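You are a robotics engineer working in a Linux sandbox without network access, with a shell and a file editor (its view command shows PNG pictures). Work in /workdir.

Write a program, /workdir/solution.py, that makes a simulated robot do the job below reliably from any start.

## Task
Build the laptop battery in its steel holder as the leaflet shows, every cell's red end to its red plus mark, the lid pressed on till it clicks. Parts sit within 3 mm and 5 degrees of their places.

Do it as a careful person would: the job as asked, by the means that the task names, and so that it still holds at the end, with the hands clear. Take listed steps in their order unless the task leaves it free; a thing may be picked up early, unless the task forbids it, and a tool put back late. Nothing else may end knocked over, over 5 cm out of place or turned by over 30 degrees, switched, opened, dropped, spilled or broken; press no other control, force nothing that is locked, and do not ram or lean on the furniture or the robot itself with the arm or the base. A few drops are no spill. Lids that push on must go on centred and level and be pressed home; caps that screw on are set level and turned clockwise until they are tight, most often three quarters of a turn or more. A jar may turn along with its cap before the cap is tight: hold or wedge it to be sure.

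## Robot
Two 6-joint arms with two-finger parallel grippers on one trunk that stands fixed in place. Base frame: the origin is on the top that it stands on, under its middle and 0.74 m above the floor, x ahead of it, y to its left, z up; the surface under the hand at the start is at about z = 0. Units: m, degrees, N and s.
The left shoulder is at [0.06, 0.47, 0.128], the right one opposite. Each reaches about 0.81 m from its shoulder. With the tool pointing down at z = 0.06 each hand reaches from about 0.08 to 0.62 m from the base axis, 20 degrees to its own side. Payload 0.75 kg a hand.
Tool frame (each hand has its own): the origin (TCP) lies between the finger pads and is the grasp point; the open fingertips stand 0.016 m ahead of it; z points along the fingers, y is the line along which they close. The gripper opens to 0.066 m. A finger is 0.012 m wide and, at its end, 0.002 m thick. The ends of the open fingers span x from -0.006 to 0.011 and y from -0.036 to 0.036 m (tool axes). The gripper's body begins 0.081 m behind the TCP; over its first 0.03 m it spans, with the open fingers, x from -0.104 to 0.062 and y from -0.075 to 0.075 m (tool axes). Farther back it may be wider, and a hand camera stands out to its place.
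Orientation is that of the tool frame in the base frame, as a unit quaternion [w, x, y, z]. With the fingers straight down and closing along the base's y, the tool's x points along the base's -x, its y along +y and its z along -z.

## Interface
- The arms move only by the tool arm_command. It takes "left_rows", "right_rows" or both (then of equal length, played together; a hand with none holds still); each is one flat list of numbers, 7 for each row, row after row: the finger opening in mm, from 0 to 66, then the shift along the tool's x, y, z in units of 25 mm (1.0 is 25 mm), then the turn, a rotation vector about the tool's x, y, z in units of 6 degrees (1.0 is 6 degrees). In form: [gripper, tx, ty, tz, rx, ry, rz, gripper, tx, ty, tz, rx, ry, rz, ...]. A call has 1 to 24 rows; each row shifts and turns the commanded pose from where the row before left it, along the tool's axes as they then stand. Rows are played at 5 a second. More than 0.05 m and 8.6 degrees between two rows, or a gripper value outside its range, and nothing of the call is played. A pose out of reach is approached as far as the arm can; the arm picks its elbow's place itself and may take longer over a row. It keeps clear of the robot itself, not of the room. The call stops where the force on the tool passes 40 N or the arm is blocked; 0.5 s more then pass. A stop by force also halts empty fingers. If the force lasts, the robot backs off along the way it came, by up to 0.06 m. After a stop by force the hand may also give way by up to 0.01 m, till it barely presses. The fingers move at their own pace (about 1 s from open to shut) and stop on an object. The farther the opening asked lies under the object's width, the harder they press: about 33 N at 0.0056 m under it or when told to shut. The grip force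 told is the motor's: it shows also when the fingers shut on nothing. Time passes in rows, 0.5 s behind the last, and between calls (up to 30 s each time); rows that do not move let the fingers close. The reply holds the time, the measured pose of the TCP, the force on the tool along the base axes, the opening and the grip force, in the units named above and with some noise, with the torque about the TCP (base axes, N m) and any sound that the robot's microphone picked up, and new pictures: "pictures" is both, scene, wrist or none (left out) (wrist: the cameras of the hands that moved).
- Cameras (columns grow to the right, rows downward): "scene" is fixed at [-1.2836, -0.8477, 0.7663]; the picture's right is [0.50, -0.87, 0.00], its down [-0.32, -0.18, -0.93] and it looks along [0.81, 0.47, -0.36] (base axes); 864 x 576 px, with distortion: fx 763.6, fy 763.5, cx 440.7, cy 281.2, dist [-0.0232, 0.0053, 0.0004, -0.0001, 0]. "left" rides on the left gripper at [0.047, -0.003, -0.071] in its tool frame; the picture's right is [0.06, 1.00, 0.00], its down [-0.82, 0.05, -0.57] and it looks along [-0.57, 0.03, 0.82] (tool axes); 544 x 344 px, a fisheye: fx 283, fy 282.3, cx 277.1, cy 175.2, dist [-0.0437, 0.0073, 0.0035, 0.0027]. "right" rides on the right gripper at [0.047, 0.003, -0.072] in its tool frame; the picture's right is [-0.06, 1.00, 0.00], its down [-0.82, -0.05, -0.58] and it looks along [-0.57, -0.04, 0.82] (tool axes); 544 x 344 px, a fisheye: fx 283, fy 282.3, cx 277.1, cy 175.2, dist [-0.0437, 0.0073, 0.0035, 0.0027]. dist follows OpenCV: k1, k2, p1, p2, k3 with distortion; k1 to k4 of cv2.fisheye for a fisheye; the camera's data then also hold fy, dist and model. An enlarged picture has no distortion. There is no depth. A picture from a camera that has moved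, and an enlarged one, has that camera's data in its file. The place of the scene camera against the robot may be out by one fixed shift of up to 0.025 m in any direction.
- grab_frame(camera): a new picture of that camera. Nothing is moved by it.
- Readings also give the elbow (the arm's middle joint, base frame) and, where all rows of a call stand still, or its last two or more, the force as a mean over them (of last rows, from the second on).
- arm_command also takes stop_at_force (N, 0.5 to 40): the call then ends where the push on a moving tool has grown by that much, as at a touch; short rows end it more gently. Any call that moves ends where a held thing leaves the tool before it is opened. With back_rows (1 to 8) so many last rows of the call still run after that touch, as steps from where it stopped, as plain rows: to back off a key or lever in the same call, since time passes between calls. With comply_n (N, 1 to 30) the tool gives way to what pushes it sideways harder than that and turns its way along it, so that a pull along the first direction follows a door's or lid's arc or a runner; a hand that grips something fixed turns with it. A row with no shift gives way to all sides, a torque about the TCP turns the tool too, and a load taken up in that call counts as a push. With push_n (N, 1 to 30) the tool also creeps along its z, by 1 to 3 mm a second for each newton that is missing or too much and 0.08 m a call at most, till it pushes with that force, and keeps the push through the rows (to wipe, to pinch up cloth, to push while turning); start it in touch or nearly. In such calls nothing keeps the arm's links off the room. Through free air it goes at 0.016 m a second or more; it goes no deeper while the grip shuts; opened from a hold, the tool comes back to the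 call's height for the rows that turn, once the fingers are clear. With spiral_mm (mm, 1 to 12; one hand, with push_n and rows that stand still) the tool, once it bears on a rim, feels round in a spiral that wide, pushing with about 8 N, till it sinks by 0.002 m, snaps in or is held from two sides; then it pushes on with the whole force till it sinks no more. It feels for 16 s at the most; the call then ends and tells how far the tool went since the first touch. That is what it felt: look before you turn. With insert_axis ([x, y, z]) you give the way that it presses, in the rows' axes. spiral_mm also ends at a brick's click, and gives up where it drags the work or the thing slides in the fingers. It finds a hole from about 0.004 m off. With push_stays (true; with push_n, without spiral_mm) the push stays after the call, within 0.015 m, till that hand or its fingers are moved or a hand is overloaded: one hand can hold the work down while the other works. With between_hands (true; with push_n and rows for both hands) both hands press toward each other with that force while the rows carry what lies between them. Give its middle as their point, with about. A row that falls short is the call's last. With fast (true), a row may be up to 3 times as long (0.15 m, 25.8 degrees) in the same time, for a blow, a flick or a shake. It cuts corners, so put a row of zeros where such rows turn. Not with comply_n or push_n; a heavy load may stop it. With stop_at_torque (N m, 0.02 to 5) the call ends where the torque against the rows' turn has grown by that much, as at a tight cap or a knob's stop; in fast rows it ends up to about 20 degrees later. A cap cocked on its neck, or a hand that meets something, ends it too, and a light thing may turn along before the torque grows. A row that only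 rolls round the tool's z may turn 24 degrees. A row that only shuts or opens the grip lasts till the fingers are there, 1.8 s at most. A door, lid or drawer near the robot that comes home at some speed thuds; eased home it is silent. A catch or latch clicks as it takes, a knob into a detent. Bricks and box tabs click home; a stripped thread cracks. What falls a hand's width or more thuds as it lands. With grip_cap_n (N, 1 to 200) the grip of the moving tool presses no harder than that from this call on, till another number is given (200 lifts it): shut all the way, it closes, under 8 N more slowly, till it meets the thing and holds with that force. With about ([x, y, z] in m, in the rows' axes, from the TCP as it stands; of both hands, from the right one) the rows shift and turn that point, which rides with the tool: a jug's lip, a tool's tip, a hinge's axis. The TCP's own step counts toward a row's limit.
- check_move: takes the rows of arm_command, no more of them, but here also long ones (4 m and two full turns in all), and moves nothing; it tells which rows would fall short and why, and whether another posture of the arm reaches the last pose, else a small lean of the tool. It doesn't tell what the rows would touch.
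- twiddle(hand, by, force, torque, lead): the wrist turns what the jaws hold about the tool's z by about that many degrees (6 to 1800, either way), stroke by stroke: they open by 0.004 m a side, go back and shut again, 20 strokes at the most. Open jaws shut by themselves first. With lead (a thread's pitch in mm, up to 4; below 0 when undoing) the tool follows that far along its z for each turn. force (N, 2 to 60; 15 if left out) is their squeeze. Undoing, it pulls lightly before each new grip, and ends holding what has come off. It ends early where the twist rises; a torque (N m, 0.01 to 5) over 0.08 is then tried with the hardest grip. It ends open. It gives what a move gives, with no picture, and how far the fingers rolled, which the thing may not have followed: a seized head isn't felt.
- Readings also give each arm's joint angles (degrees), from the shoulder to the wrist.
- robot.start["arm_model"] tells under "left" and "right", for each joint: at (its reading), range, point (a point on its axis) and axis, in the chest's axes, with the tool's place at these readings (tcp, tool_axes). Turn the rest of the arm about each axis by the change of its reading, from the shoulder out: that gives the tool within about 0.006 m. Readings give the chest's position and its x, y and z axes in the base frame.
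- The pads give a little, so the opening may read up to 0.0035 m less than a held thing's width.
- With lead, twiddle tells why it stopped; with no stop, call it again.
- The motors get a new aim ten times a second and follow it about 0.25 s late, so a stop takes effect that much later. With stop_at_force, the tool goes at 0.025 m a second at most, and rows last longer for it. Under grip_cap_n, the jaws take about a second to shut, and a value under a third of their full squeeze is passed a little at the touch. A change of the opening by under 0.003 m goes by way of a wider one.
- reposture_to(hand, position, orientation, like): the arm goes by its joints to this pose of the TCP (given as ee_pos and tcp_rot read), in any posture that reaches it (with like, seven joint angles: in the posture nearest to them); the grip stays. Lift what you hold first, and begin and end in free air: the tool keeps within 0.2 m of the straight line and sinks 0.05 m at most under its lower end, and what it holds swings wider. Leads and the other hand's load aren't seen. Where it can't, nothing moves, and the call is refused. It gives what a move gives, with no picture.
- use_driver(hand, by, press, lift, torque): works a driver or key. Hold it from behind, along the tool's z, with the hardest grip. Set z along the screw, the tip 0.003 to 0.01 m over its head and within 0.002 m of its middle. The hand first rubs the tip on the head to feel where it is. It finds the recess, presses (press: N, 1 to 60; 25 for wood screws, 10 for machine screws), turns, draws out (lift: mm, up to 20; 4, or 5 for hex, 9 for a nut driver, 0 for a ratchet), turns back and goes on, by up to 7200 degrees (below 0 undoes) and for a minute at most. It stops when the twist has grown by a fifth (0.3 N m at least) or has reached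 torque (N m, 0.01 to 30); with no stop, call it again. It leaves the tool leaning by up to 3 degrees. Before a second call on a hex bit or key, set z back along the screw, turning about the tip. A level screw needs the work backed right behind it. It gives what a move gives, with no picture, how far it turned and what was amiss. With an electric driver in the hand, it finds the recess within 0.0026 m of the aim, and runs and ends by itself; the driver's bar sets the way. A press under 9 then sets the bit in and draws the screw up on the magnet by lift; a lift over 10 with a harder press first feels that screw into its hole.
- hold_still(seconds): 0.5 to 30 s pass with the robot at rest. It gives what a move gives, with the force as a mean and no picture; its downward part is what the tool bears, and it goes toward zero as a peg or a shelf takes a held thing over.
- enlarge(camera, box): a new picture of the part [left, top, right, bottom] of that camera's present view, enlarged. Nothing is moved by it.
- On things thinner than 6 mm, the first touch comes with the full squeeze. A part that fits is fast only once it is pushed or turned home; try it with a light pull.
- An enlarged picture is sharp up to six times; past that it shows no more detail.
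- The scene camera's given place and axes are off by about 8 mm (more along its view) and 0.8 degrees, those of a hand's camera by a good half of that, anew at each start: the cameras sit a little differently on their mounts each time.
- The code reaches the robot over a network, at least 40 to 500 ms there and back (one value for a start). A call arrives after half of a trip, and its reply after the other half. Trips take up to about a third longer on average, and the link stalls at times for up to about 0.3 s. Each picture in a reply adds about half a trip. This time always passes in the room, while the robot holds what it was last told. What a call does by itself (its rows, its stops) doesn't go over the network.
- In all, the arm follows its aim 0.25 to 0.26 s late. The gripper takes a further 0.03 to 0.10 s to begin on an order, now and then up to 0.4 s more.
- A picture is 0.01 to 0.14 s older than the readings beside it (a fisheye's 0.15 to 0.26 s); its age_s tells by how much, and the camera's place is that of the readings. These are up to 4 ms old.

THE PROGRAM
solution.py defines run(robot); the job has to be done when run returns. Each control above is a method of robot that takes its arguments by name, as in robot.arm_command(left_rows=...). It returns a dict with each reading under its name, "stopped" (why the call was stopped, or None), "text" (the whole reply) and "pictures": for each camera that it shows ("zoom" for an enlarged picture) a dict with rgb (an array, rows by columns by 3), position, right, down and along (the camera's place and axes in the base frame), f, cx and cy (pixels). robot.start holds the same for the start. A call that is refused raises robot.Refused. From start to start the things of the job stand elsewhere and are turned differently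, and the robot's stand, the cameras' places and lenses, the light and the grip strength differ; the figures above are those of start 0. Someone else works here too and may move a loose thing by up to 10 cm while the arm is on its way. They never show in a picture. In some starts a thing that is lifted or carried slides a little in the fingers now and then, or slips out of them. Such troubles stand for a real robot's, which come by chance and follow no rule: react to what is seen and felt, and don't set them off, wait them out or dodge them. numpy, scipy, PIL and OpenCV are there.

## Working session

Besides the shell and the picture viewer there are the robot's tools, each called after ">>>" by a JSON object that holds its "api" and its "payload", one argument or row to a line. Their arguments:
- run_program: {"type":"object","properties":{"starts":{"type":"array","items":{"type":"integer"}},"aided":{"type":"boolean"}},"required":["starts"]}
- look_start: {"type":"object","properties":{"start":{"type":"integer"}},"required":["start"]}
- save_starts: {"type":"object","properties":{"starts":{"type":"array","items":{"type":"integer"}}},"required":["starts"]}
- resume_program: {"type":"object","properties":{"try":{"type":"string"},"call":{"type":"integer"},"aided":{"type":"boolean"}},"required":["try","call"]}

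Start 0 reads:
time_s: 0.0
left_ee_pos: [0.3605, 0.4761, 0.2721]
left_tcp_rot: [-0.009, 0.001, 1.0, 0.0]
left_contact_force: [-0.2, -0.4, 0.0]
left_wrist_torque: [0.04, 0.0, -0.04]
left_opening: 0.066
left_grip_force: 0.0
left_joint angles: [-1.2, -10.0, 0.0, 92.7, 0.0, 98.3, -1.3]
left_elbow: [0.066, 0.47, 0.4338]
right_ee_pos: [0.3948, -0.4697, 0.2022]
right_tcp_rot: [-0.01, 0.001, 1.0, 0.001]
right_contact_force: [0.2, 1.0, 1.1]
right_wrist_torque: [-0.01, 0.01, 0.0]
right_opening: 0.066
right_grip_force: 0.1
right_joint angles: [0.0, -3.7, 0.0, 99.3, 0.1, 85.5, 0.1]
right_elbow: [0.1, -0.4699, 0.431]
chest position: [-0.0001, 0.0001, 0.128]
chest axes: [[1.0, 0.0, 0.0], [0.0, 1.0, 0.0], [0.0, 0.0, 1.0]]
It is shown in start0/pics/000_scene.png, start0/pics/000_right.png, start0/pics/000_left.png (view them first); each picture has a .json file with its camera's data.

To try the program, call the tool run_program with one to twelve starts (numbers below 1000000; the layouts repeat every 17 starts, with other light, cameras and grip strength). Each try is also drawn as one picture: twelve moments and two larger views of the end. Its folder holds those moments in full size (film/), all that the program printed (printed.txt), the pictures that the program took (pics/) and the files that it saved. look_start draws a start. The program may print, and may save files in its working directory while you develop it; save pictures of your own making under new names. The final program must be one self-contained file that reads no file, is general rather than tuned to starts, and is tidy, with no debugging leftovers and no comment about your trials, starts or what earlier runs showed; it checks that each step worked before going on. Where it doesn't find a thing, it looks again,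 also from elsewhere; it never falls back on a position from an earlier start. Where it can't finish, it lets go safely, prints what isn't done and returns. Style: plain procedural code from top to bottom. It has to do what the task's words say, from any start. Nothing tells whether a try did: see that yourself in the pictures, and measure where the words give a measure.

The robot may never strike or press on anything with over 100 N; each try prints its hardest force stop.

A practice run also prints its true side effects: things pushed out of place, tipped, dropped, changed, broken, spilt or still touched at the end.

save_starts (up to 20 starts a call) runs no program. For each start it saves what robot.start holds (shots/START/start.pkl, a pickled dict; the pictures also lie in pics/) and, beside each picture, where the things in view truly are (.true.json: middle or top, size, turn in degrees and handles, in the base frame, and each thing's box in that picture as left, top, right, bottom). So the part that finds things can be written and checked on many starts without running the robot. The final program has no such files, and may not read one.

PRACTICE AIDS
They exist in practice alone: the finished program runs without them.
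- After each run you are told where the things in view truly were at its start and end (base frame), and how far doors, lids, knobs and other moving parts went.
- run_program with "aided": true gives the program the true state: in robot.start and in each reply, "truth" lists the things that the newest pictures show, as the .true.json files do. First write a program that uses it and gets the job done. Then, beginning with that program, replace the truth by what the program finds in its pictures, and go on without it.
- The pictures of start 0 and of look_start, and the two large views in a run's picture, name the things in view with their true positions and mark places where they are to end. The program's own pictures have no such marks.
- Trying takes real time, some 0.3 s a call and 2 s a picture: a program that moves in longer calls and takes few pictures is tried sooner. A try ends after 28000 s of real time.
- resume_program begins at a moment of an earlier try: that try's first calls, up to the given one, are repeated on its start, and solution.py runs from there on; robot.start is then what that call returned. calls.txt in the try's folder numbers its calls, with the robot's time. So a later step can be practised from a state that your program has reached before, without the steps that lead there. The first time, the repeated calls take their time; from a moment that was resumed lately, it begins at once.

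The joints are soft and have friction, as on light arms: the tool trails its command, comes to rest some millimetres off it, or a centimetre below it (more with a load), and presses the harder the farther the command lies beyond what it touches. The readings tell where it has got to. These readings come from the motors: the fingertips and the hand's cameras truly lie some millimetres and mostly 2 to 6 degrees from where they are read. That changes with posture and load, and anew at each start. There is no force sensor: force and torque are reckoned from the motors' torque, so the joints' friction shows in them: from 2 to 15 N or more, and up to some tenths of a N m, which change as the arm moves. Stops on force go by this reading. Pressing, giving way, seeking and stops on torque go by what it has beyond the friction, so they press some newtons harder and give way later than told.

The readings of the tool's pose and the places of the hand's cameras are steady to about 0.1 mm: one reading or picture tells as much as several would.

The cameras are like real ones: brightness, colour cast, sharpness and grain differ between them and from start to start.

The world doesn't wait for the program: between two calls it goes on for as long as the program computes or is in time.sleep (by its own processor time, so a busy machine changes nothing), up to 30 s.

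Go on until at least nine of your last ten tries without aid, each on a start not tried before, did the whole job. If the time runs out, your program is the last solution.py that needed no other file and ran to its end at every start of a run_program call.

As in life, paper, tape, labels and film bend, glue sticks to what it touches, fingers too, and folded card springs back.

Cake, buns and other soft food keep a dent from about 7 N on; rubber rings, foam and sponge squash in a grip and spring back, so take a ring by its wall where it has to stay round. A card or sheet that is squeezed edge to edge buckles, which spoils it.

```bash
cd /workdir; ls -laR . | head -50; cat start0/pics/*.json; nproc; python3 -V
```

```text
.:
total 16
drwxr-xr-x  4 agent agent 4096 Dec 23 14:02 .
drwxr-xr-x 22 root  root  4096 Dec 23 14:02 ..
drwxr-xr-x  2 agent agent 4096 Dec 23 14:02 pics
drwxr-xr-x  3 agent agent 4096 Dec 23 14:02 start0

./pics:
total 8
drwxr-xr-x 2 agent agent 4096 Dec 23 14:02 .
drwxr-xr-x 4 agent agent 4096 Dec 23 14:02 ..

./start0:
total 12
drwxr-xr-x 3 agent agent 4096 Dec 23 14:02 .
drwxr-xr-x 4 agent agent 4096 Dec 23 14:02 ..
drwxr-xr-x 2 agent agent 4096 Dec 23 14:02 pics

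./start0/pics:
total 1036
drwxr-xr-x 2 agent agent   4096 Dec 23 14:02 .
drwxr-xr-x 3 agent agent   4096 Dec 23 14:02 ..
-rw-r--r-- 1 agent agent    273 Jan  1  1970 000_left.json
-rw-r--r-- 1 agent agent 195295 Jan  1  1970 000_left.png
-rw-r--r-- 1 agent agent    275 Jan  1  1970 000_right.json
-rw-r--r-- 1 agent agent 242773 Jan  1  1970 000_right.png
-rw-r--r-- 1 agent agent    279 Jan  1  1970 000_scene.json
-rw-r--r-- 1 agent agent 595926 Jan  1  1970 000_scene.png
{"position": [0.3134, 0.4736, 0.3441], "right": [-0.0578, 0.9983, 0.0019], "down": [0.8268, 0.0467, 0.5606], "along": [0.5596, 0.034, -0.8281], "f": 283.0, "cx": 277.1, "cy": 175.2, "fy": 282.3, "dist": [-0.0437, 0.0073, 0.0035, 0.0027], "model": "fisheye", "age_s": 0.185}{"position": [0.3495, -0.467, 0.2749], "right": [0.0626, 0.9981, 0.0011], "down": [0.8275, -0.0524, 0.5592], "along": [0.5581, -0.0341, -0.8291], "f": 283.0, "cx": 277.1, "cy": 175.2, "fy": 282.3, "dist": [-0.0437, 0.0073, 0.0035, 0.0027], "model": "fisheye", "age_s": 0.187}{"position": [-1.2836, -0.8477, 0.7663], "right": [0.4998, -0.8661, 0.0], "down": [-0.3151, -0.1818, -0.9315], "along": [0.8068, 0.4656, -0.3638], "f": 763.6, "cx": 440.7, "cy": 281.2, "fy": 763.5, "dist": [-0.0232, 0.0053, 0.0004, -0.0001, 0], "model": "radial", "age_s": 0.056}2
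Python 3.13.15
```

View /workdir/start0/pics/000_scene.png

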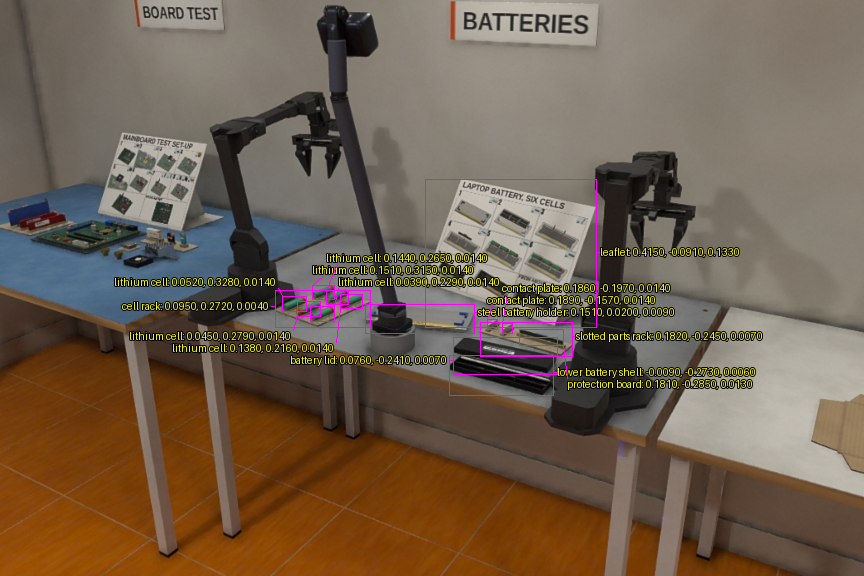

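View /workdir/start0/pics/000_right.png

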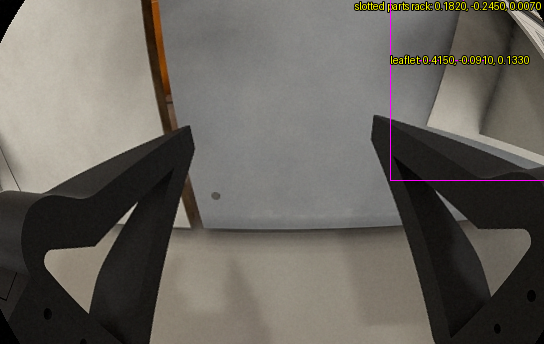

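View /workdir/start0/pics/000_left.png

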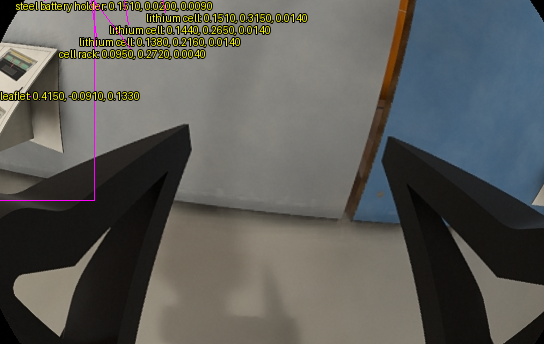

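>>> {"api": "save_starts", "payload": {
  "starts": [0,1,2,3,4,5,6,7,8,9,10,11,12,13,14,15,16]
}}

```text
shots/0: start.pkl, pics/000_scene.true.json, pics/000_right.true.json, pics/000_left.true.json
shots/1: start.pkl, pics/000_scene.true.json, pics/000_right.true.json, pics/000_left.true.json
shots/2: start.pkl, pics/000_scene.true.json, pics/000_right.true.json, pics/000_left.true.json
shots/3: start.pkl, pics/000_scene.true.json, pics/000_right.true.json, pics/000_left.true.json
shots/4: start.pkl, pics/000_scene.true.json, pics/000_right.true.json, pics/000_left.true.json
shots/5: start.pkl, pics/000_scene.true.json, pics/000_right.true.json, pics/000_left.true.json
shots/6: start.pkl, pics/000_scene.true.json, pics/000_right.true.json, pics/000_left.true.json
shots/7: start.pkl, pics/000_scene.true.json, pics/000_right.true.json, pics/000_left.true.json
shots/8: start.pkl, pics/000_scene.true.json, pics/000_right.true.json, pics/000_left.true.json
shots/9: start.pkl, pics/000_scene.true.json, pics/000_right.true.json, pics/000_left.true.json
shots/10: start.pkl, pics/000_scene.true.json, pics/000_right.true.json, pics/000_left.true.json
shots/11: start.pkl, pics/000_scene.true.json, pics/000_right.true.json, pics/000_left.true.json
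shots/12: start.pkl, pics/000_scene.true.json, pics/000_right.true.json, pics/000_left.true.json
shots/13: start.pkl, pics/000_scene.true.json, pics/000_right.true.json, pics/000_left.true.json
shots/14: start.pkl, pics/000_scene.true.json, pics/000_right.true.json, pics/000_left.true.json
shots/15: start.pkl, pics/000_scene.true.json, pics/000_right.true.json, pics/000_left.true.json
shots/16: start.pkl, pics/000_scene.true.json, pics/000_right.true.json, pics/000_left.true.json
```

```bash
cd /workdir; ls -R shots | head -30; cat shots/0/pics/*scene*.true.json; python3 -c "
import pickle
d=pickle.load(open('shots/0/start.pkl','rb'))
for k,v in d.items():
    if k!='pictures': print(k,v)
for k,v in d['pictures'].items():
    print(k,{a:(b if a!='rgb' else b.shape) for a,b in v.items()})
"
```

```text
shots:
0
1
10
11
12
13
14
15
16
2
3
4
5
6
7
8
9

shots/0:
pics
start.pkl

shots/0/pics:
000_left.json
000_left.png
000_left.true.json
000_right.json
000_right.png
000_right.true.json
{"time_s": 0.0, "things": [{"name": "steel battery holder", "centre": [0.151, 0.02, 0.009], "size": [0.25, 0.096, 0.018], "yaw": -74.0, "tilt": 0, "foot_top_z": [0.0, 0.018], "box": [365, 304, 474, 333]}, {"name": "lower battery shell", "centre": [-0.009, -0.273, 0.006], "size": [0.214, 0.055, 0.012], "yaw": -90.0, "tilt": 0, "foot_top_z": [0.0, 0.012], "box": [449, 355, 553, 395]}, {"name": "contact plate", "centre": [0.189, -0.157, 0.014], "size": [0.004, 0.04, 0.017], "yaw": -95.0, "tilt": 0, "foot_top_z": [0.005, 0.022], "box": [487, 319, 497, 329]}, {"name": "contact plate", "centre": [0.186, -0.197, 0.014], "size": [0.004, 0.04, 0.017], "yaw": -95.0, "tilt": 0, "foot_top_z": [0.005, 0.022], "box": [502, 323, 512, 333]}, {"name": "protection board", "centre": [0.181, -0.285, 0.013], "size":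 [0.11, 0.006, 0.017], "yaw": -95.0, "tilt": 1, "foot_top_z": [0.005, 0.022], "box": [519, 329, 563, 345]}, {"name": "lithium cell", "centre": [0.052, 0.328, 0.014], "size": [0.065, 0.018, 0.018], "yaw": -8.0, "tilt": 0, "foot_top_z": [0.005, 0.023], "box": [282, 296, 306, 311]}, {"name": "lithium cell", "centre": [0.045, 0.279, 0.014], "size": [0.065, 0.018, 0.018], "yaw": 172.0, "tilt": 0, "foot_top_z": [0.005, 0.023], "box": [297, 301, 320, 316]}, {"name": "lithium cell", "centre": [0.039, 0.229, 0.014], "size": [0.065, 0.018, 0.018], "yaw": -8.0, "tilt": 0, "foot_top_z": [0.005, 0.023], "box": [310, 306, 334, 321]}, {"name": "lithium cell", "centre": [0.151, 0.315, 0.014], "size": [0.065, 0.018, 0.018], "yaw": -8.0, "tilt": 0, "foot_top_z": [0.005, 0.023], "box": [312, 285, 334, 299]}, {"name": "lithium cell", "centre": [0.144, 0.265, 0.014], "size": [0.065, 0.018, 0.018], "yaw": -8.0, "tilt": 0, "foot_top_z": [0.005, 0.023], "box": [326, 290, 348, 304]}, {"name": "lithium cell", "centre": [0.138, 0.216, 0.014], "size": [0.065, 0.018, 0.018], "yaw": 172.0, "tilt": 0, "foot_top_z": [0.005, 0.023], "box": [340, 294, 362, 308]}, {"name": "battery lid", "centre": [0.076, -0.241, 0.007], "size": [0.218, 0.059, 0.014], "yaw": -86.0, "tilt": 0, "foot_top_z": [0.0, 0.014], "box": [453, 337, 557, 374]}, {"name": "slotted parts rack", "centre": [0.182, -0.245, 0.007], "size": [0.21, 0.06, 0.013], "yaw": -95.0, "tilt": 0, "foot_top_z": [0.0, 0.013], "box": [480, 322, 572, 356]}, {"name": "leaflet", "centre": [0.415, -0.091, 0.133], "size": [0.42, 0.193, 0.265], "yaw": -102.0, "tilt": 0, "foot_top_z": [0.0, 0.265], "box": [425, 179, 596, 327]}, {"name": "cell rack", "centre": [0.095, 0.272, 0.004], "size": [0.15, 0.184, 0.008], "yaw": -98.0, "tilt": 0, "foot_top_z": [0.0, 0.008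], "box": [275, 290, 370, 327]}]}stopped None
text time_s: 0.0
left_ee_pos: [0.3605, 0.4761, 0.2721]
left_tcp_rot: [-0.009, 0.001, 1.0, 0.0]
left_contact_force: [-0.2, -0.4, 0.0]
left_wrist_torque: [0.04, 0.0, -0.04]
left_opening: 0.066
left_grip_force: 0.0
left_joint angles: [-1.2, -10.0, 0.0, 92.7, 0.0, 98.3, -1.3]
left_elbow: [0.066, 0.47, 0.4338]
right_ee_pos: [0.3948, -0.4697, 0.2022]
right_tcp_rot: [-0.01, 0.001, 1.0, 0.001]
right_contact_force: [0.2, 1.0, 1.1]
right_wrist_torque: [-0.01, 0.01, 0.0]
right_opening: 0.066
right_grip_force: 0.1
right_joint angles: [0.0, -3.7, 0.0, 99.3, 0.1, 85.5, 0.1]
right_elbow: [0.1, -0.4699, 0.431]
chest position: [-0.0001, 0.0001, 0.128]
chest axes: [[1.0, 0.0, 0.0], [0.0, 1.0, 0.0], [0.0, 0.0, 1.0]]
time_s 0.0
left_ee_pos [0.3605, 0.4761, 0.2721]
left_tcp_rot [-0.009, 0.001, 1.0, 0.0]
left_contact_force [-0.2, -0.4, 0.0]
left_wrist_torque [0.04, 0.0, -0.04]
left_opening 0.066
left_grip_force 0.0
left_joint angles [-1.2, -10.0, 0.0, 92.7, 0.0, 98.3, -1.3]
left_elbow [0.066, 0.47, 0.4338]
right_ee_pos [0.3948, -0.4697, 0.2022]
right_tcp_rot [-0.01, 0.001, 1.0, 0.001]
right_contact_force [0.2, 1.0, 1.1]
right_wrist_torque [-0.01, 0.01, 0.0]
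right_opening 0.066
right_grip_force 0.1
right_joint angles [0.0, -3.7, 0.0, 99.3, 0.1, 85.5, 0.1]
right_elbow [0.1, -0.4699, 0.431]
chest position [-0.0001, 0.0001, 0.128]
chest axes [[1.0, 0.0, 0.0], [0.0, 1.0, 0.0], [0.0, 0.0, 1.0]]
arm_model {'left': {'at': [-1.18, -10.01, 0.0, 92.74, -0.03, 98.32, -1.31], 'range': [[-175.0, 175.0], [-104.0, 70.0], [0.0, 0.0], [2.0, 178.0], [-175.0, 175.0], [-105.0, 126.0], [-175.0, 175.0]], 'point': [[0.06, 0.47, -0.048], [0.06, 0.47, 0.0], [0.06, 0.47, 0.0], [0.0665, 0.4701, 0.3058], [0.2648, 0.4742, 0.3311], [0.364, 0.4762, 0.3438], [0.3621, 0.4763, 0.239]], 'axis': [[0.0, 0.0, -1.0], [-0.0205, 0.9998, 0.0], [0.0, 0.0, 0.0], [-0.0205, 0.9998, 0.0], [-0.9918, -0.0204, -0.1265], [-0.0206, 0.9998, 0.0004], [0.0184, -0.0001, 0.9998]], 'slides': [False, False, False, False, False, False, False], 'tcp': [0.3604, 0.4763, 0.1441], 'tool_axes': [[-0.9998, 0.0015, 0.0176], [0.0015, 1.0, 0.0], [-0.0176, 0.0001, -0.9998]]}, 'right': {'at': [0.01, -3.7, 0.0, 99.31, 0.07, 85.51, 0.08], 'range': [[-175.0, 175.0], [-104.0, 70.0], [0.0, 0.0], [2.0, 178.0], [-175.0, 175.0], [-105.0, 126.0], [-175.0, 175.0]], 'point': [[0.06, -0.47, -0.048], [0.06, -0.47, 0.0], [0.06, -0.47, 0.0], [0.1001, -0.47, 0.3033], [0.2991, -0.47, 0.2837], [0.3986, -0.4699, 0.2739], [0.3966, -0.4698, 0.1692]], 'axis': [[0.0, 0.0, 1.0], [-0.0002, 1.0, 0.0], [0.0, 0.0, 0.0], [-0.0002, 1.0, 0.0], [0.9952, 0.0002, -0.0978], [0.0, 1.0, 0.0012], [-0.0196, 0.0012, -0.9998]], 'slides': [False, False, False, False, False, False, False], 'tcp': [0.3948, -0.4697, 0.0742], 'tool_axes': [[-0.9998, 0.0021, 0.0188], [0.0022, 1.0, 0.0012], [-0.0188, 0.0012, -0.9998]]}}
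scene {'position': array([-1.2836, -0.8477,  0.7663]), 'right': array([ 0.4998, -0.8661,  0.    ]), 'down': array([-0.3151, -0.1818, -0.9315]), 'along': array([ 0.8068,  0.4656, -0.3638]), 'f': 763.6, 'cx': 440.7, 'cy': 281.2, 'fy': 763.5, 'dist': array([-0.0232,  0.0053,  0.0004, -0.0001,  0.    ]), 'model': 'radial', 'age_s': 0.056, 'rgb': (576, 864, 3)}
right {'position': array([ 0.3495, -0.467 ,  0.2749]), 'right': array([0.0626, 0.9981, 0.0011]), 'down': array([ 0.8275, -0.0524,  0.5592]), 'along': array([ 0.5581, -0.0341, -0.8291]), 'f': 283.0, 'cx': 277.1, 'cy': 175.2, 'fy': 282.3, 'dist': array([-0.0437,  0.0073,  0.0035,  0.0027]), 'model': 'fisheye', 'age_s': 0.187, 'rgb': (344, 544, 3)}
left {'position': array([0.3134, 0.4736, 0.3441]), 'right': array([-0.0578,  0.9983,  0.0019]), 'down': array([0.8268, 0.0467, 0.5606]), 'along': array([ 0.5596,  0.034 , -0.8281]), 'f': 283.0, 'cx': 277.1, 'cy': 175.2, 'fy': 282.3, 'dist': array([-0.0437,  0.0073,  0.0035,  0.0027]), 'model': 'fisheye', 'age_s': 0.185, 'rgb': (344, 544, 3)}
```

```bash
cd /workdir; cat > tools_layout.py <<'E'
import json,pickle,numpy as np
for s in range(17):
    t=json.load(open(f'shots/{s}/pics/000_scene.true.json'))
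    d=pickle.load(open(f'shots/{s}/start.pkl','rb'))
    print('==',s,d['pictures']['scene']['position'],d['pictures']['scene']['along'],d['left_ee_pos'],d['right_ee_pos'],d['chest position'])
    for o in t['things']:
        if o['name']!='lithium cell': print('  ',o['name'],o['centre'],o['size'],o['yaw'],o['tilt'])
    print('   cells',[(o['centre'][:2],o['yaw']) for o in t['things'] if o['name']=='lithium cell'])
E
python3 tools_layout.py
python3 -c "
from PIL import Image
import pickle
W=Image.new('RGB',(864*2,576*2))
for i,s in enumerate([1,2,3,4]):
    d=pickle.load(open(f'shots/{s}/start.pkl','rb'))
    W.paste(Image.fromarray(d['pictures']['scene']['rgb']),((i%2)*864,(i//2)*576))
W.save('pics/m1.png')
"
```

```text
== 0 [-1.2836 -0.8477  0.7663] [ 0.8068  0.4656 -0.3638] [0.3605, 0.4761, 0.2721] [0.3948, -0.4697, 0.2022] [-0.0001, 0.0001, 0.128]
   steel battery holder [0.151, 0.02, 0.009] [0.25, 0.096, 0.018] -74.0 0
   lower battery shell [-0.009, -0.273, 0.006] [0.214, 0.055, 0.012] -90.0 0
   contact plate [0.189, -0.157, 0.014] [0.004, 0.04, 0.017] -95.0 0
   contact plate [0.186, -0.197, 0.014] [0.004, 0.04, 0.017] -95.0 0
   protection board [0.181, -0.285, 0.013] [0.11, 0.006, 0.017] -95.0 1
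   battery lid [0.076, -0.241, 0.007] [0.218, 0.059, 0.014] -86.0 0
   slotted parts rack [0.182, -0.245, 0.007] [0.21, 0.06, 0.013] -95.0 0
   leaflet [0.415, -0.091, 0.133] [0.42, 0.193, 0.265] -102.0 0
   cell rack [0.095, 0.272, 0.004] [0.15, 0.184, 0.008] -98.0 0
   cells [([0.052, 0.328], -8.0), ([0.045, 0.279], 172.0), ([0.039, 0.229], -8.0), ([0.151, 0.315], -8.0), ([0.144, 0.265], -8.0), ([0.138, 0.216], 172.0)]
== 1 [1.0565 0.7742 0.3482] [-0.7157 -0.675  -0.1794] [0.2868, -0.0066, 0.2074] [0.2801, -0.3117, 0.3378] [-0.0, -0.0001, 0.1283]
   steel battery holder [0.178, -0.045, 0.009] [0.25, 0.096, 0.018] 78.0 0
   lower battery shell [0.251, 0.23, 0.006] [0.214, 0.055, 0.012] 87.0 0
   contact plate [0.004, 0.109, 0.014] [0.004, 0.04, 0.017] 98.0 0
   contact plate [-0.002, 0.149, 0.014] [0.004, 0.04, 0.017] 98.0 0
   protection board [-0.017, 0.235, 0.013] [0.11, 0.006, 0.017] 98.0 1
   battery lid [0.165, 0.234, 0.007] [0.218, 0.059, 0.014] 90.0 0
   cell rack [0.164, -0.309, 0.004] [0.15, 0.184, 0.008] 74.0 0
   slotted parts rack [-0.009, 0.196, 0.007] [0.21, 0.06, 0.013] 98.0 0
   cells [([0.199, -0.37], 164.0), ([0.212, -0.322], -16.0), ([0.226, -0.274], 164.0), ([0.103, -0.343], 164.0), ([0.116, -0.295], 164.0), ([0.13, -0.247], -16.0)]
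== 2 [-0.493   0.6474  0.4348] [ 0.7299 -0.596  -0.3347] [0.3989, 0.4201, 0.2743] [0.2864, -0.0144, 0.2075] [0.0001, 0.0001, 0.1279]
   steel battery holder [0.138, 0.007, 0.009] [0.25, 0.096, 0.018] -99.0 0
   lower battery shell [-0.004, -0.28, 0.006] [0.214, 0.055, 0.012] -93.0 0
   contact plate [0.185, -0.191, 0.014] [0.004, 0.04, 0.017] -88.0 0
   contact plate [0.187, -0.231, 0.014] [0.004, 0.04, 0.017] -88.0 0
   protection board [0.193, -0.319, 0.013] [0.11, 0.006, 0.017] -88.0 1
   battery lid [0.084, -0.275, 0.007] [0.218, 0.059, 0.014] -89.0 0
   leaflet [0.355, -0.067, 0.133] [0.42, 0.193, 0.265] -87.0 0
   slotted parts rack [0.189, -0.279, 0.007] [0.21, 0.06, 0.013] -88.0 0
   cell rack [0.135, 0.284, 0.004] [0.15, 0.184, 0.008] -96.0 0
   cells [([0.091, 0.339], -6.0), ([0.085, 0.289], 174.0), ([0.08, 0.239], -6.0), ([0.19, 0.328], -6.0), ([0.185, 0.278], -6.0), ([0.179, 0.228], 174.0)]
== 3 [-0.4279  0.6055  0.464 ] [ 0.6628 -0.6331 -0.3998] [0.3071, 0.285, 0.3392] [0.3945, -0.47, 0.2017] [-0.0, 0.0001, 0.1279]
   steel battery holder [0.142, 0.008, 0.009] [0.25, 0.096, 0.018] -76.0 0
   lower battery shell [-0.023, -0.226, 0.006] [0.214, 0.055, 0.012] -91.0 0
   contact plate [0.217, -0.163, 0.014] [0.004, 0.04, 0.017] -91.0 0
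   contact plate [0.217, -0.203, 0.014] [0.004, 0.04, 0.017] -91.0 0
   protection board [0.218, -0.291, 0.013] [0.11, 0.006, 0.017] -91.0 1
   battery lid [0.106, -0.284, 0.007] [0.218, 0.059, 0.014] -96.0 0
   slotted parts rack [0.216, -0.251, 0.007] [0.21, 0.06, 0.013] -91.0 0
   cell rack [0.129, 0.268, 0.004] [0.15, 0.184, 0.008] -97.0 0
   leaflet [0.387, -0.05, 0.133] [0.42, 0.193, 0.265] -85.0 0
   cells [([0.085, 0.324], -7.0), ([0.079, 0.274], 173.0), ([0.074, 0.224], -7.0), ([0.185, 0.312], -7.0), ([0.179, 0.262], -7.0), ([0.173, 0.213], 173.0)]
== 4 [-0.4273 -0.6709  0.3836] [ 0.5479  0.7764 -0.3114] [0.3783, 0.3369, 0.236] [0.287, -0.0067, 0.2082] [0.0, 0.0001, 0.1279]
   steel battery holder [0.145, 0.018, 0.009] [0.25, 0.096, 0.018] -74.0 0
   lower battery shell [-0.003, -0.273, 0.006] [0.214, 0.055, 0.012] -84.0 0
   contact plate [0.208, -0.221, 0.014] [0.004, 0.04, 0.017] -74.0 0
   contact plate [0.219, -0.259, 0.014] [0.004, 0.04, 0.017] -74.0 0
   protection board [0.246, -0.343, 0.013] [0.11, 0.006, 0.017] -74.0 1
   battery lid [0.099, -0.29, 0.007] [0.218, 0.059, 0.014] -90.0 0
   leaflet [0.438, -0.034, 0.133] [0.42, 0.193, 0.265] -99.0 0
   cell rack [0.133, 0.271, 0.004] [0.15, 0.184, 0.008] -111.0 0
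   slotted parts rack [0.232, -0.305, 0.007] [0.21, 0.06, 0.013] -74.0 0
   cells [([0.105, 0.336], -21.0), ([0.086, 0.289], 159.0), ([0.068, 0.243], -21.0), ([0.198, 0.299], -21.0), ([0.18, 0.253], -21.0), ([0.161, 0.206], 159.0)]
== 5 [-0.585   0.614   0.3916] [ 0.7153 -0.6328 -0.2966] [0.3654, 0.3901, 0.3081] [0.3945, -0.4703, 0.2018] [-0.0001, -0.0001, 0.1279]
   steel battery holder [0.129, 0.031, 0.009] [0.25, 0.096, 0.018] -89.0 0
   lower battery shell [0.002, -0.3, 0.006] [0.214, 0.055, 0.012] -89.0 0
   contact plate [0.225, -0.195, 0.014] [0.004, 0.04, 0.017] -99.0 0
   contact plate [0.218, -0.235, 0.014] [0.004, 0.04, 0.017] -99.0 0
   protection board [0.207, -0.322, 0.013] [0.11, 0.006, 0.017] -99.0 1
   battery lid [0.112, -0.256, 0.007] [0.218, 0.059, 0.014] -89.0 0
   slotted parts rack [0.211, -0.282, 0.007] [0.21, 0.06, 0.013] -99.0 0
   cell rack [0.053, 0.294, 0.004] [0.15, 0.184, 0.008] -89.0 0
   cells [([0.002, 0.343], 1.0), ([0.003, 0.293], -179.0), ([0.004, 0.243], 1.0), ([0.102, 0.345], 1.0), ([0.103, 0.295], 1.0), ([0.104, 0.245], -179.0)]
== 6 [-0.5953  0.5944  0.543 ] [ 0.7573 -0.4874 -0.4347] [0.3577, 0.4632, 0.2813] [0.3946, -0.4699, 0.2022] [-0.0, -0.0001, 0.128]
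   steel battery holder [0.122, 0.022, 0.009] [0.25, 0.096, 0.018] -88.0 0
   lower battery shell [-0.007, -0.288, 0.006] [0.214, 0.055, 0.012] -77.0 0
   contact plate [0.235, -0.228, 0.014] [0.004, 0.04, 0.017] -103.0 0
   contact plate [0.226, -0.266, 0.014] [0.004, 0.04, 0.017] -103.0 0
   protection board [0.208, -0.353, 0.013] [0.11, 0.006, 0.017] -103.0 1
   battery lid [0.11, -0.259, 0.007] [0.218, 0.059, 0.014] -91.0 0
   slotted parts rack [0.215, -0.313, 0.007] [0.21, 0.06, 0.013] -103.0 0
   cell rack [0.069, 0.286, 0.004] [0.15, 0.184, 0.008] -96.0 0
   cells [([0.024, 0.341], -6.0), ([0.019, 0.292], 174.0), ([0.013, 0.242], -6.0), ([0.124, 0.33], -6.0), ([0.118, 0.281], -6.0), ([0.113, 0.231], 174.0)]
== 7 [-0.8779  0.6136  0.5659] [ 0.8079 -0.4832 -0.3374] [0.3881, 0.404, 0.2554] [0.2875, 0.0028, 0.2069] [0.0001, 0.0, 0.1282]
   steel battery holder [0.147, 0.021, 0.009] [0.25, 0.096, 0.018] -71.0 0
   lower battery shell [0.0, -0.171, 0.006] [0.214, 0.055, 0.012] -92.0 0
   contact plate [0.209, -0.161, 0.014] [0.004, 0.04, 0.017] -85.0 0
   contact plate [0.212, -0.201, 0.014] [0.004, 0.04, 0.017] -85.0 0
   protection board [0.222, -0.288, 0.013] [0.11, 0.006, 0.017] -85.0 1
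   battery lid [0.125, -0.26, 0.007] [0.218, 0.059, 0.014] -90.0 0
   leaflet [0.411, -0.115, 0.133] [0.42, 0.193, 0.265] -78.0 0
   slotted parts rack [0.216, -0.249, 0.007] [0.21, 0.06, 0.013] -85.0 0
   cell rack [0.169, 0.268, 0.004] [0.15, 0.184, 0.008] -85.0 0
   cells [([0.115, 0.313], 5.0), ([0.119, 0.263], -175.0), ([0.123, 0.214], 5.0), ([0.215, 0.322], 5.0), ([0.219, 0.272], 5.0), ([0.223, 0.222], -175.0)]
== 8 [-0.5222 -0.6524  0.3621] [ 0.6422  0.7178 -0.269 ] [0.3172, 0.4142, 0.2753] [0.2861, -0.0028, 0.207] [-0.0, -0.0, 0.1279]
   steel battery holder [0.152, 0.014, 0.009] [0.25, 0.096, 0.018] -96.0 0
   lower battery shell [-0.014, -0.284, 0.006] [0.214, 0.055, 0.012] -90.0 0
   contact plate [0.189, -0.2, 0.014] [0.004, 0.04, 0.017] -68.0 0
   contact plate [0.204, -0.237, 0.014] [0.004, 0.04, 0.017] -68.0 0
   protection board [0.239, -0.318, 0.013] [0.11, 0.006, 0.017] -68.0 1
   battery lid [0.087, -0.284, 0.007] [0.218, 0.059, 0.014] -91.0 0
   leaflet [0.407, -0.081, 0.133] [0.42, 0.193, 0.265] -91.0 0
   slotted parts rack [0.222, -0.282, 0.007] [0.21, 0.06, 0.013] -68.0 0
   cell rack [0.106, 0.29, 0.004] [0.15, 0.184, 0.008] -85.0 0
   cells [([0.052, 0.335], 5.0), ([0.056, 0.286], -175.0), ([0.06, 0.236], 5.0), ([0.151, 0.344], 5.0), ([0.156, 0.294], 5.0), ([0.16, 0.244], -175.0)]
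== 9 [ 1.0597 -0.8079  0.4806] [-0.6822  0.6727 -0.2865] [0.3965, 0.4713, 0.2851] [0.2846, -0.3859, 0.2925] [-0.0002, 0.0002, 0.128]
   steel battery holder [0.165, -0.052, 0.009] [0.25, 0.096, 0.018] 113.0 0
   lower battery shell [0.25, 0.254, 0.006] [0.214, 0.055, 0.012] 90.0 0
   contact plate [0.004, 0.128, 0.014] [0.004, 0.04, 0.017] 98.0 0
   contact plate [-0.001, 0.168, 0.014] [0.004, 0.04, 0.017] 98.0 0
   protection board [-0.015, 0.255, 0.013] [0.11, 0.006, 0.017] 98.0 1
   battery lid [0.1, 0.246, 0.007] [0.218, 0.059, 0.014] 83.0 0
   cell rack [0.142, -0.313, 0.004] [0.15, 0.184, 0.008] 76.0 0
   cells [([0.179, -0.374], 166.0), ([0.191, -0.325], -14.0), ([0.203, -0.277], 166.0), ([0.082, -0.35], 166.0), ([0.094, -0.301], 166.0), ([0.106, -0.253], -14.0)]
== 10 [-0.6109 -0.4939  0.3338] [ 0.7687  0.5928 -0.2401] [0.2972, 0.3436, 0.2656] [0.3534, -0.0277, 0.2075] [0.0, -0.0001, 0.1281]
   steel battery holder [0.157, 0.023, 0.009] [0.25, 0.096, 0.018] -81.0 0
   lower battery shell [-0.008, -0.247, 0.006] [0.214, 0.055, 0.012] -101.0 0
   contact plate [0.296, -0.18, 0.014] [0.004, 0.04, 0.017] -89.0 0
   contact plate [0.296, -0.22, 0.014] [0.004, 0.04, 0.017] -89.0 0
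   protection board [0.3, -0.308, 0.013] [0.11, 0.006, 0.017] -89.0 1
   battery lid [0.162, -0.28, 0.007] [0.218, 0.059, 0.014] -108.0 0
   leaflet [0.398, 0.121, 0.133] [0.42, 0.193, 0.265] -100.0 0
   slotted parts rack [0.297, -0.268, 0.007] [0.21, 0.06, 0.013] -89.0 0
   cell rack [0.104, 0.262, 0.004] [0.15, 0.184, 0.008] -92.0 0
   cells [([0.056, 0.313], -2.0), ([0.054, 0.263], 178.0), ([0.052, 0.213], -2.0), ([0.156, 0.31], -2.0), ([0.154, 0.26], -2.0), ([0.152, 0.21], 178.0)]
== 11 [-0.698   0.3201  0.5221] [ 0.8602 -0.3059 -0.4081] [0.2751, 0.3951, 0.3386] [0.3948, -0.4691, 0.2026] [-0.0001, 0.0001, 0.128]
   steel battery holder [0.143, 0.021, 0.009] [0.25, 0.096, 0.018] -101.0 0
   lower battery shell [-0.023, -0.292, 0.006] [0.214, 0.055, 0.012] -93.0 0
   contact plate [0.2, -0.211, 0.014] [0.004, 0.04, 0.017] -88.0 0
   contact plate [0.201, -0.251, 0.014] [0.004, 0.04, 0.017] -88.0 0
   protection board [0.208, -0.339, 0.013] [0.11, 0.006, 0.017] -88.0 1
   battery lid [0.064, -0.242, 0.007] [0.218, 0.059, 0.014] -91.0 0
   slotted parts rack [0.203, -0.299, 0.007] [0.21, 0.06, 0.013] -88.0 0
   cell rack [0.09, 0.286, 0.004] [0.15, 0.184, 0.008] -87.0 0
   cells [([0.037, 0.333], 3.0), ([0.04, 0.283], -177.0), ([0.042, 0.234], 3.0), ([0.137, 0.339], 3.0), ([0.14, 0.289], 3.0), ([0.142, 0.239], -177.0)]
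== 12 [-1.4725  1.2114  0.8569] [ 0.7648 -0.5489 -0.3375] [0.3979, 0.345, 0.2397] [0.2867, -0.0025, 0.2076] [-0.0, 0.0, 0.128]
   steel battery holder [0.142, 0.012, 0.009] [0.25, 0.096, 0.018] -103.0 0
   lower battery shell [0.009, -0.286, 0.006] [0.214, 0.055, 0.012] -86.0 0
   contact plate [0.213, -0.211, 0.014] [0.004, 0.04, 0.017] -75.0 0
   contact plate [0.223, -0.25, 0.014] [0.004, 0.04, 0.017] -75.0 0
   protection board [0.247, -0.334, 0.013] [0.11, 0.006, 0.017] -75.0 1
   battery lid [0.09, -0.288, 0.007] [0.218, 0.059, 0.014] -91.0 0
   leaflet [0.411, 0.056, 0.133] [0.42, 0.193, 0.265] -83.0 0
   cell rack [0.144, 0.261, 0.004] [0.15, 0.184, 0.008] -76.0 0
   slotted parts rack [0.235, -0.296, 0.007] [0.21, 0.06, 0.013] -75.0 0
   cells [([0.084, 0.298], 14.0), ([0.096, 0.249], -166.0), ([0.107, 0.201], 14.0), ([0.181, 0.321], 14.0), ([0.193, 0.273], 14.0), ([0.204, 0.224], -166.0)]
== 13 [-0.9693  0.549   0.542 ] [ 0.8608 -0.4021 -0.3121] [0.3341, 0.3927, 0.3248] [0.2869, 0.0069, 0.207] [-0.0001, -0.0001, 0.128]
   steel battery holder [0.149, 0.019, 0.009] [0.25, 0.096, 0.018] -102.0 0
   lower battery shell [-0.009, -0.232, 0.006] [0.214, 0.055, 0.012] -80.0 0
   contact plate [0.192, -0.215, 0.014] [0.004, 0.04, 0.017] -86.0 0
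   contact plate [0.195, -0.255, 0.014] [0.004, 0.04, 0.017] -86.0 0
   protection board [0.204, -0.343, 0.013] [0.11, 0.006, 0.017] -86.0 1
   battery lid [0.091, -0.295, 0.007] [0.218, 0.059, 0.014] -89.0 0
   leaflet [0.415, -0.046, 0.133] [0.42, 0.193, 0.265] -72.0 0
   slotted parts rack [0.199, -0.303, 0.007] [0.21, 0.06, 0.013] -86.0 0
   cell rack [0.108, 0.279, 0.004] [0.15, 0.184, 0.008] -96.0 0
   cells [([0.063, 0.334], -6.0), ([0.058, 0.284], 174.0), ([0.053, 0.234], -6.0), ([0.163, 0.323], -6.0), ([0.157, 0.273], -6.0), ([0.152, 0.224], 174.0)]
== 14 [-0.3639  0.6721  0.4158] [ 0.5893 -0.7229 -0.3607] [0.3126, 0.2791, 0.2854] [0.2869, -0.0158, 0.2082] [-0.0001, -0.0, 0.1281]
   steel battery holder [0.15, -0.002, 0.009] [0.25, 0.096, 0.018] -70.0 0
   lower battery shell [0.006, -0.265, 0.006] [0.214, 0.055, 0.012] -98.0 0
   contact plate [0.187, -0.217, 0.014] [0.004, 0.04, 0.017] -77.0 0
   contact plate [0.196, -0.256, 0.014] [0.004, 0.04, 0.017] -77.0 0
   protection board [0.218, -0.342, 0.013] [0.11, 0.006, 0.017] -77.0 1
   battery lid [0.103, -0.281, 0.007] [0.218, 0.059, 0.014] -93.0 0
   leaflet [0.41, 0.028, 0.133] [0.42, 0.193, 0.265] -91.0 0
   slotted parts rack [0.206, -0.303, 0.007] [0.21, 0.06, 0.013] -77.0 0
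   cell rack [0.067, 0.251, 0.004] [0.15, 0.184, 0.008] -84.0 0
   cells [([0.012, 0.296], 6.0), ([0.017, 0.246], -174.0), ([0.023, 0.196], 6.0), ([0.112, 0.306], 6.0), ([0.117, 0.256], 6.0), ([0.122, 0.207], -174.0)]
== 15 [-0.5843  0.6583  0.4733] [ 0.7568 -0.5446 -0.3615] [0.3504, 0.4544, 0.2654] [0.3943, -0.4689, 0.2017] [-0.0, 0.0002, 0.1278]
   steel battery holder [0.157, 0.024, 0.009] [0.25, 0.096, 0.018] -72.0 0
   lower battery shell [-0.018, -0.26, 0.006] [0.214, 0.055, 0.012] -87.0 0
   contact plate [0.227, -0.19, 0.014] [0.004, 0.04, 0.017] -94.0 0
   contact plate [0.224, -0.23, 0.014] [0.004, 0.04, 0.017] -94.0 0
   protection board [0.221, -0.318, 0.013] [0.11, 0.006, 0.017] -94.0 1
   battery lid [0.094, -0.241, 0.007] [0.218, 0.059, 0.014] -85.0 0
   slotted parts rack [0.221, -0.278, 0.007] [0.21, 0.06, 0.013] -94.0 0
   leaflet [0.407, -0.066, 0.133] [0.42, 0.193, 0.265] -83.0 0
   cell rack [0.043, 0.266, 0.004] [0.15, 0.184, 0.008] -84.0 0
   cells [([-0.011, 0.311], 6.0), ([-0.006, 0.261], -174.0), ([-0.001, 0.211], 6.0), ([0.088, 0.32], 6.0), ([0.093, 0.271], 6.0), ([0.098, 0.221], -174.0)]
== 16 [-0.3763  0.721   0.4477] [ 0.626  -0.6879 -0.3675] [0.3333, 0.408, 0.2556] [0.2872, 0.0051, 0.2076] [-0.0002, 0.0001, 0.128]
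   steel battery holder [0.158, 0.019, 0.009] [0.25, 0.096, 0.018] -114.0 0
   lower battery shell [-0.019, -0.267, 0.006] [0.214, 0.055, 0.012] -84.0 0
   contact plate [0.217, -0.218, 0.014] [0.004, 0.04, 0.017] -93.0 0
   contact plate [0.214, -0.258, 0.014] [0.004, 0.04, 0.017] -93.0 0
   protection board [0.212, -0.346, 0.013] [0.11, 0.006, 0.017] -93.0 1
   battery lid [0.101, -0.27, 0.007] [0.218, 0.059, 0.014] -106.0 0
   leaflet [0.44, -0.013, 0.133] [0.42, 0.193, 0.265] -95.0 0
   cell rack [0.115, 0.266, 0.004] [0.15, 0.184, 0.008] -103.0 0
   slotted parts rack [0.211, -0.306, 0.007] [0.21, 0.06, 0.013] -93.0 0
   cells [([0.078, 0.326], -13.0), ([0.067, 0.278], 167.0), ([0.055, 0.229], -13.0), ([0.176, 0.304], -13.0), ([0.164, 0.255], -13.0), ([0.153, 0.206], 167.0)]
```

View /workdir/pics/m1.png

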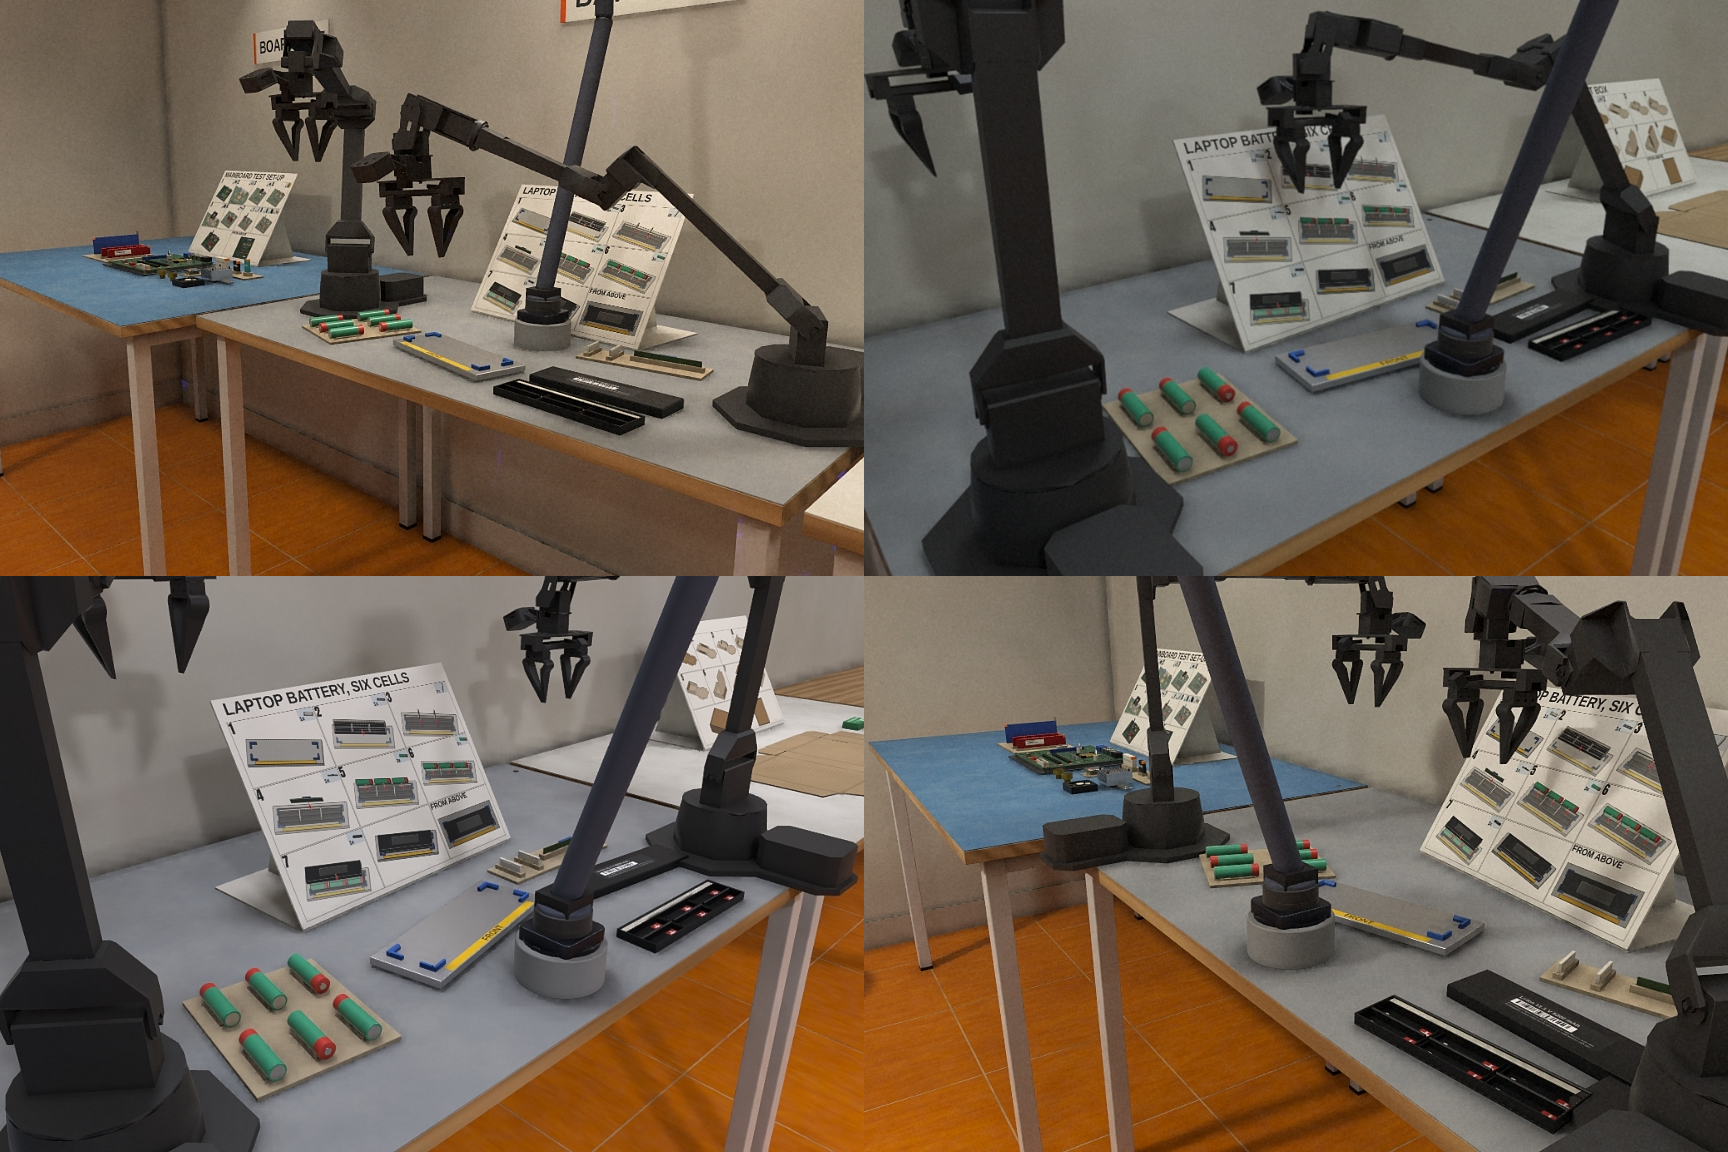

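```bash
cd /workdir; cat > solution.py <<'E'
def run(robot):
    for box in [[205,75,525,365],[215,115,335,205],[315,105,415,185],[380,90,480,170],[245,195,365,285],[335,175,435,255],[405,155,495,225],[280,265,385,345],[360,235,460,315],[420,205,520,285],
                [360,290,560,420],[600,290,760,390],[480,245,620,325],[170,370,410,530],[570,255,700,335]]:
        r=robot.enlarge(camera='scene',box=box)
        print(r['text'])
E
```

```text
(no output)
```

>>> {"api": "run_program", "payload": {
  "starts": [3],
  "aided": true
}}

```text
start 3: the program ran to its end; ended at 3 s after 15 calls; force stops 0; side effects: none; picture: runs/002_start3/film.png
truly, at the start (base frame, m): steel battery holder middle [0.142, 0.008, 0.009], turned -76.0 degrees; lower battery shell middle [-0.023, -0.226, 0.006], turned -91.0 degrees; contact plate middle [0.217, -0.163, 0.014], turned -91.0 degrees; contact plate middle [0.217, -0.203, 0.014], turned -91.0 degrees; protection board middle [0.218, -0.291, 0.013], turned -91.0 degrees; lithium cell middle [0.085, 0.324, 0.014], turned -7.0 degrees; lithium cell middle [0.079, 0.274, 0.014], turned 173.0 degrees; lithium cell middle [0.074, 0.224, 0.014], turned -7.0 degrees; lithium cell middle [0.185, 0.312, 0.014], turned -7.0 degrees; lithium cell middle [0.179, 0.262, 0.014], turned -7.0 degrees; lithium cell middle [0.173, 0.213, 0.014], turned 173.0 degrees; battery lid middle [0.106, -0.284, 0.007], turned -96.0 degrees; slotted parts rack middle [0.216, -0.251, 0.007], turned -91.0 degrees; cell rack middle [0.129, 0.268, 0.004], turned -97.0 degrees; leaflet middle [0.387, -0.05, 0.133], turned -85.0 degrees
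truly, at the end (base frame, m): steel battery holder middle [0.142, 0.008, 0.009], turned -76.0 degrees; lower battery shell middle [-0.023, -0.226, 0.006], turned -91.0 degrees; contact plate middle [0.217, -0.163, 0.014], turned -91.0 degrees; contact plate middle [0.217, -0.203, 0.014], turned -91.0 degrees; protection board middle [0.218, -0.291, 0.013], turned -91.0 degrees; lithium cell middle [0.085, 0.324, 0.014], turned -7.0 degrees; lithium cell middle [0.079, 0.274, 0.014], turned 173.0 degrees; lithium cell middle [0.074, 0.224, 0.014], turned -7.0 degrees; lithium cell middle [0.185, 0.312, 0.014], turned -7.0 degrees; lithium cell middle [0.179, 0.262, 0.014], turned -7.0 degrees; lithium cell middle [0.173, 0.213, 0.014], turned 173.0 degrees; battery lid middle [0.106, -0.284, 0.007], turned -96.0 degrees; slotted parts rack middle [0.216, -0.251, 0.007], turned -91.0 degrees; cell rack middle [0.129, 0.268, 0.004], turned -97.0 degrees; leaflet middle [0.387, -0.05, 0.133], turned -85.0 degrees
1.98 times; it has an f, cx and cy of its own
6.37 times; it has an f, cx and cy of its own
7.17 times; it has an f, cx and cy of its own
7.17 times; it has an f, cx and cy of its own
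6.38 times; it has an f, cx and cy of its own
7.19 times; it has an f, cx and cy of its own
8.21 times; it has an f, cx and cy of its own
7.19 times; it has an f, cx and cy of its own
7.20 times; it has an f, cx and cy of its own
7.19 times; it has an f, cx and cy of its own
4.31 times; it has an f, cx and cy of its own
5.36 times; it has an f, cx and cy of its own
6.16 times; it has an f, cx and cy of its own
3.57 times; it has an f, cx and cy of its own
6.62 times; it has an f, cx and cy of its own
```

>>> {"api": "look_start", "payload": {
  "start": 3
}}

```text
time_s: 0.0
left_ee_pos: [0.3071, 0.285, 0.3392]
left_tcp_rot: [-0.007, 0.001, 1.0, 0.005]
left_contact_force: [0.1, -0.6, 0.1]
left_wrist_torque: [-0.01, -0.03, 0.03]
left_opening: 0.066
left_grip_force: 0.0
left_joint angles: [36.8, -5.2, 0.0, 74.3, 0.0, 111.9, 36.7]
left_elbow: [0.0859, 0.4508, 0.4319]
right_ee_pos: [0.3945, -0.47, 0.2017]
right_tcp_rot: [-0.01, -0.003, 1.0, -0.001]
right_contact_force: [0.3, -0.2, 0.1]
right_wrist_torque: [0.05, 0.0, 0.01]
right_opening: 0.066
right_grip_force: 0.0
right_joint angles: [0.1, -3.7, 0.0, 99.4, -0.1, 85.6, -0.3]
right_elbow: [0.1002, -0.4698, 0.4309]
chest position: [-0.0, 0.0001, 0.1279]
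chest axes: [[1.0, 0.0, 0.0], [0.0, 1.0, 0.0], [0.0, 0.0, 1.0]]
pictures: runs/003_start3/pics/000_scene.png, runs/003_start3/pics/000_right.png, runs/003_start3/pics/000_left.png
```

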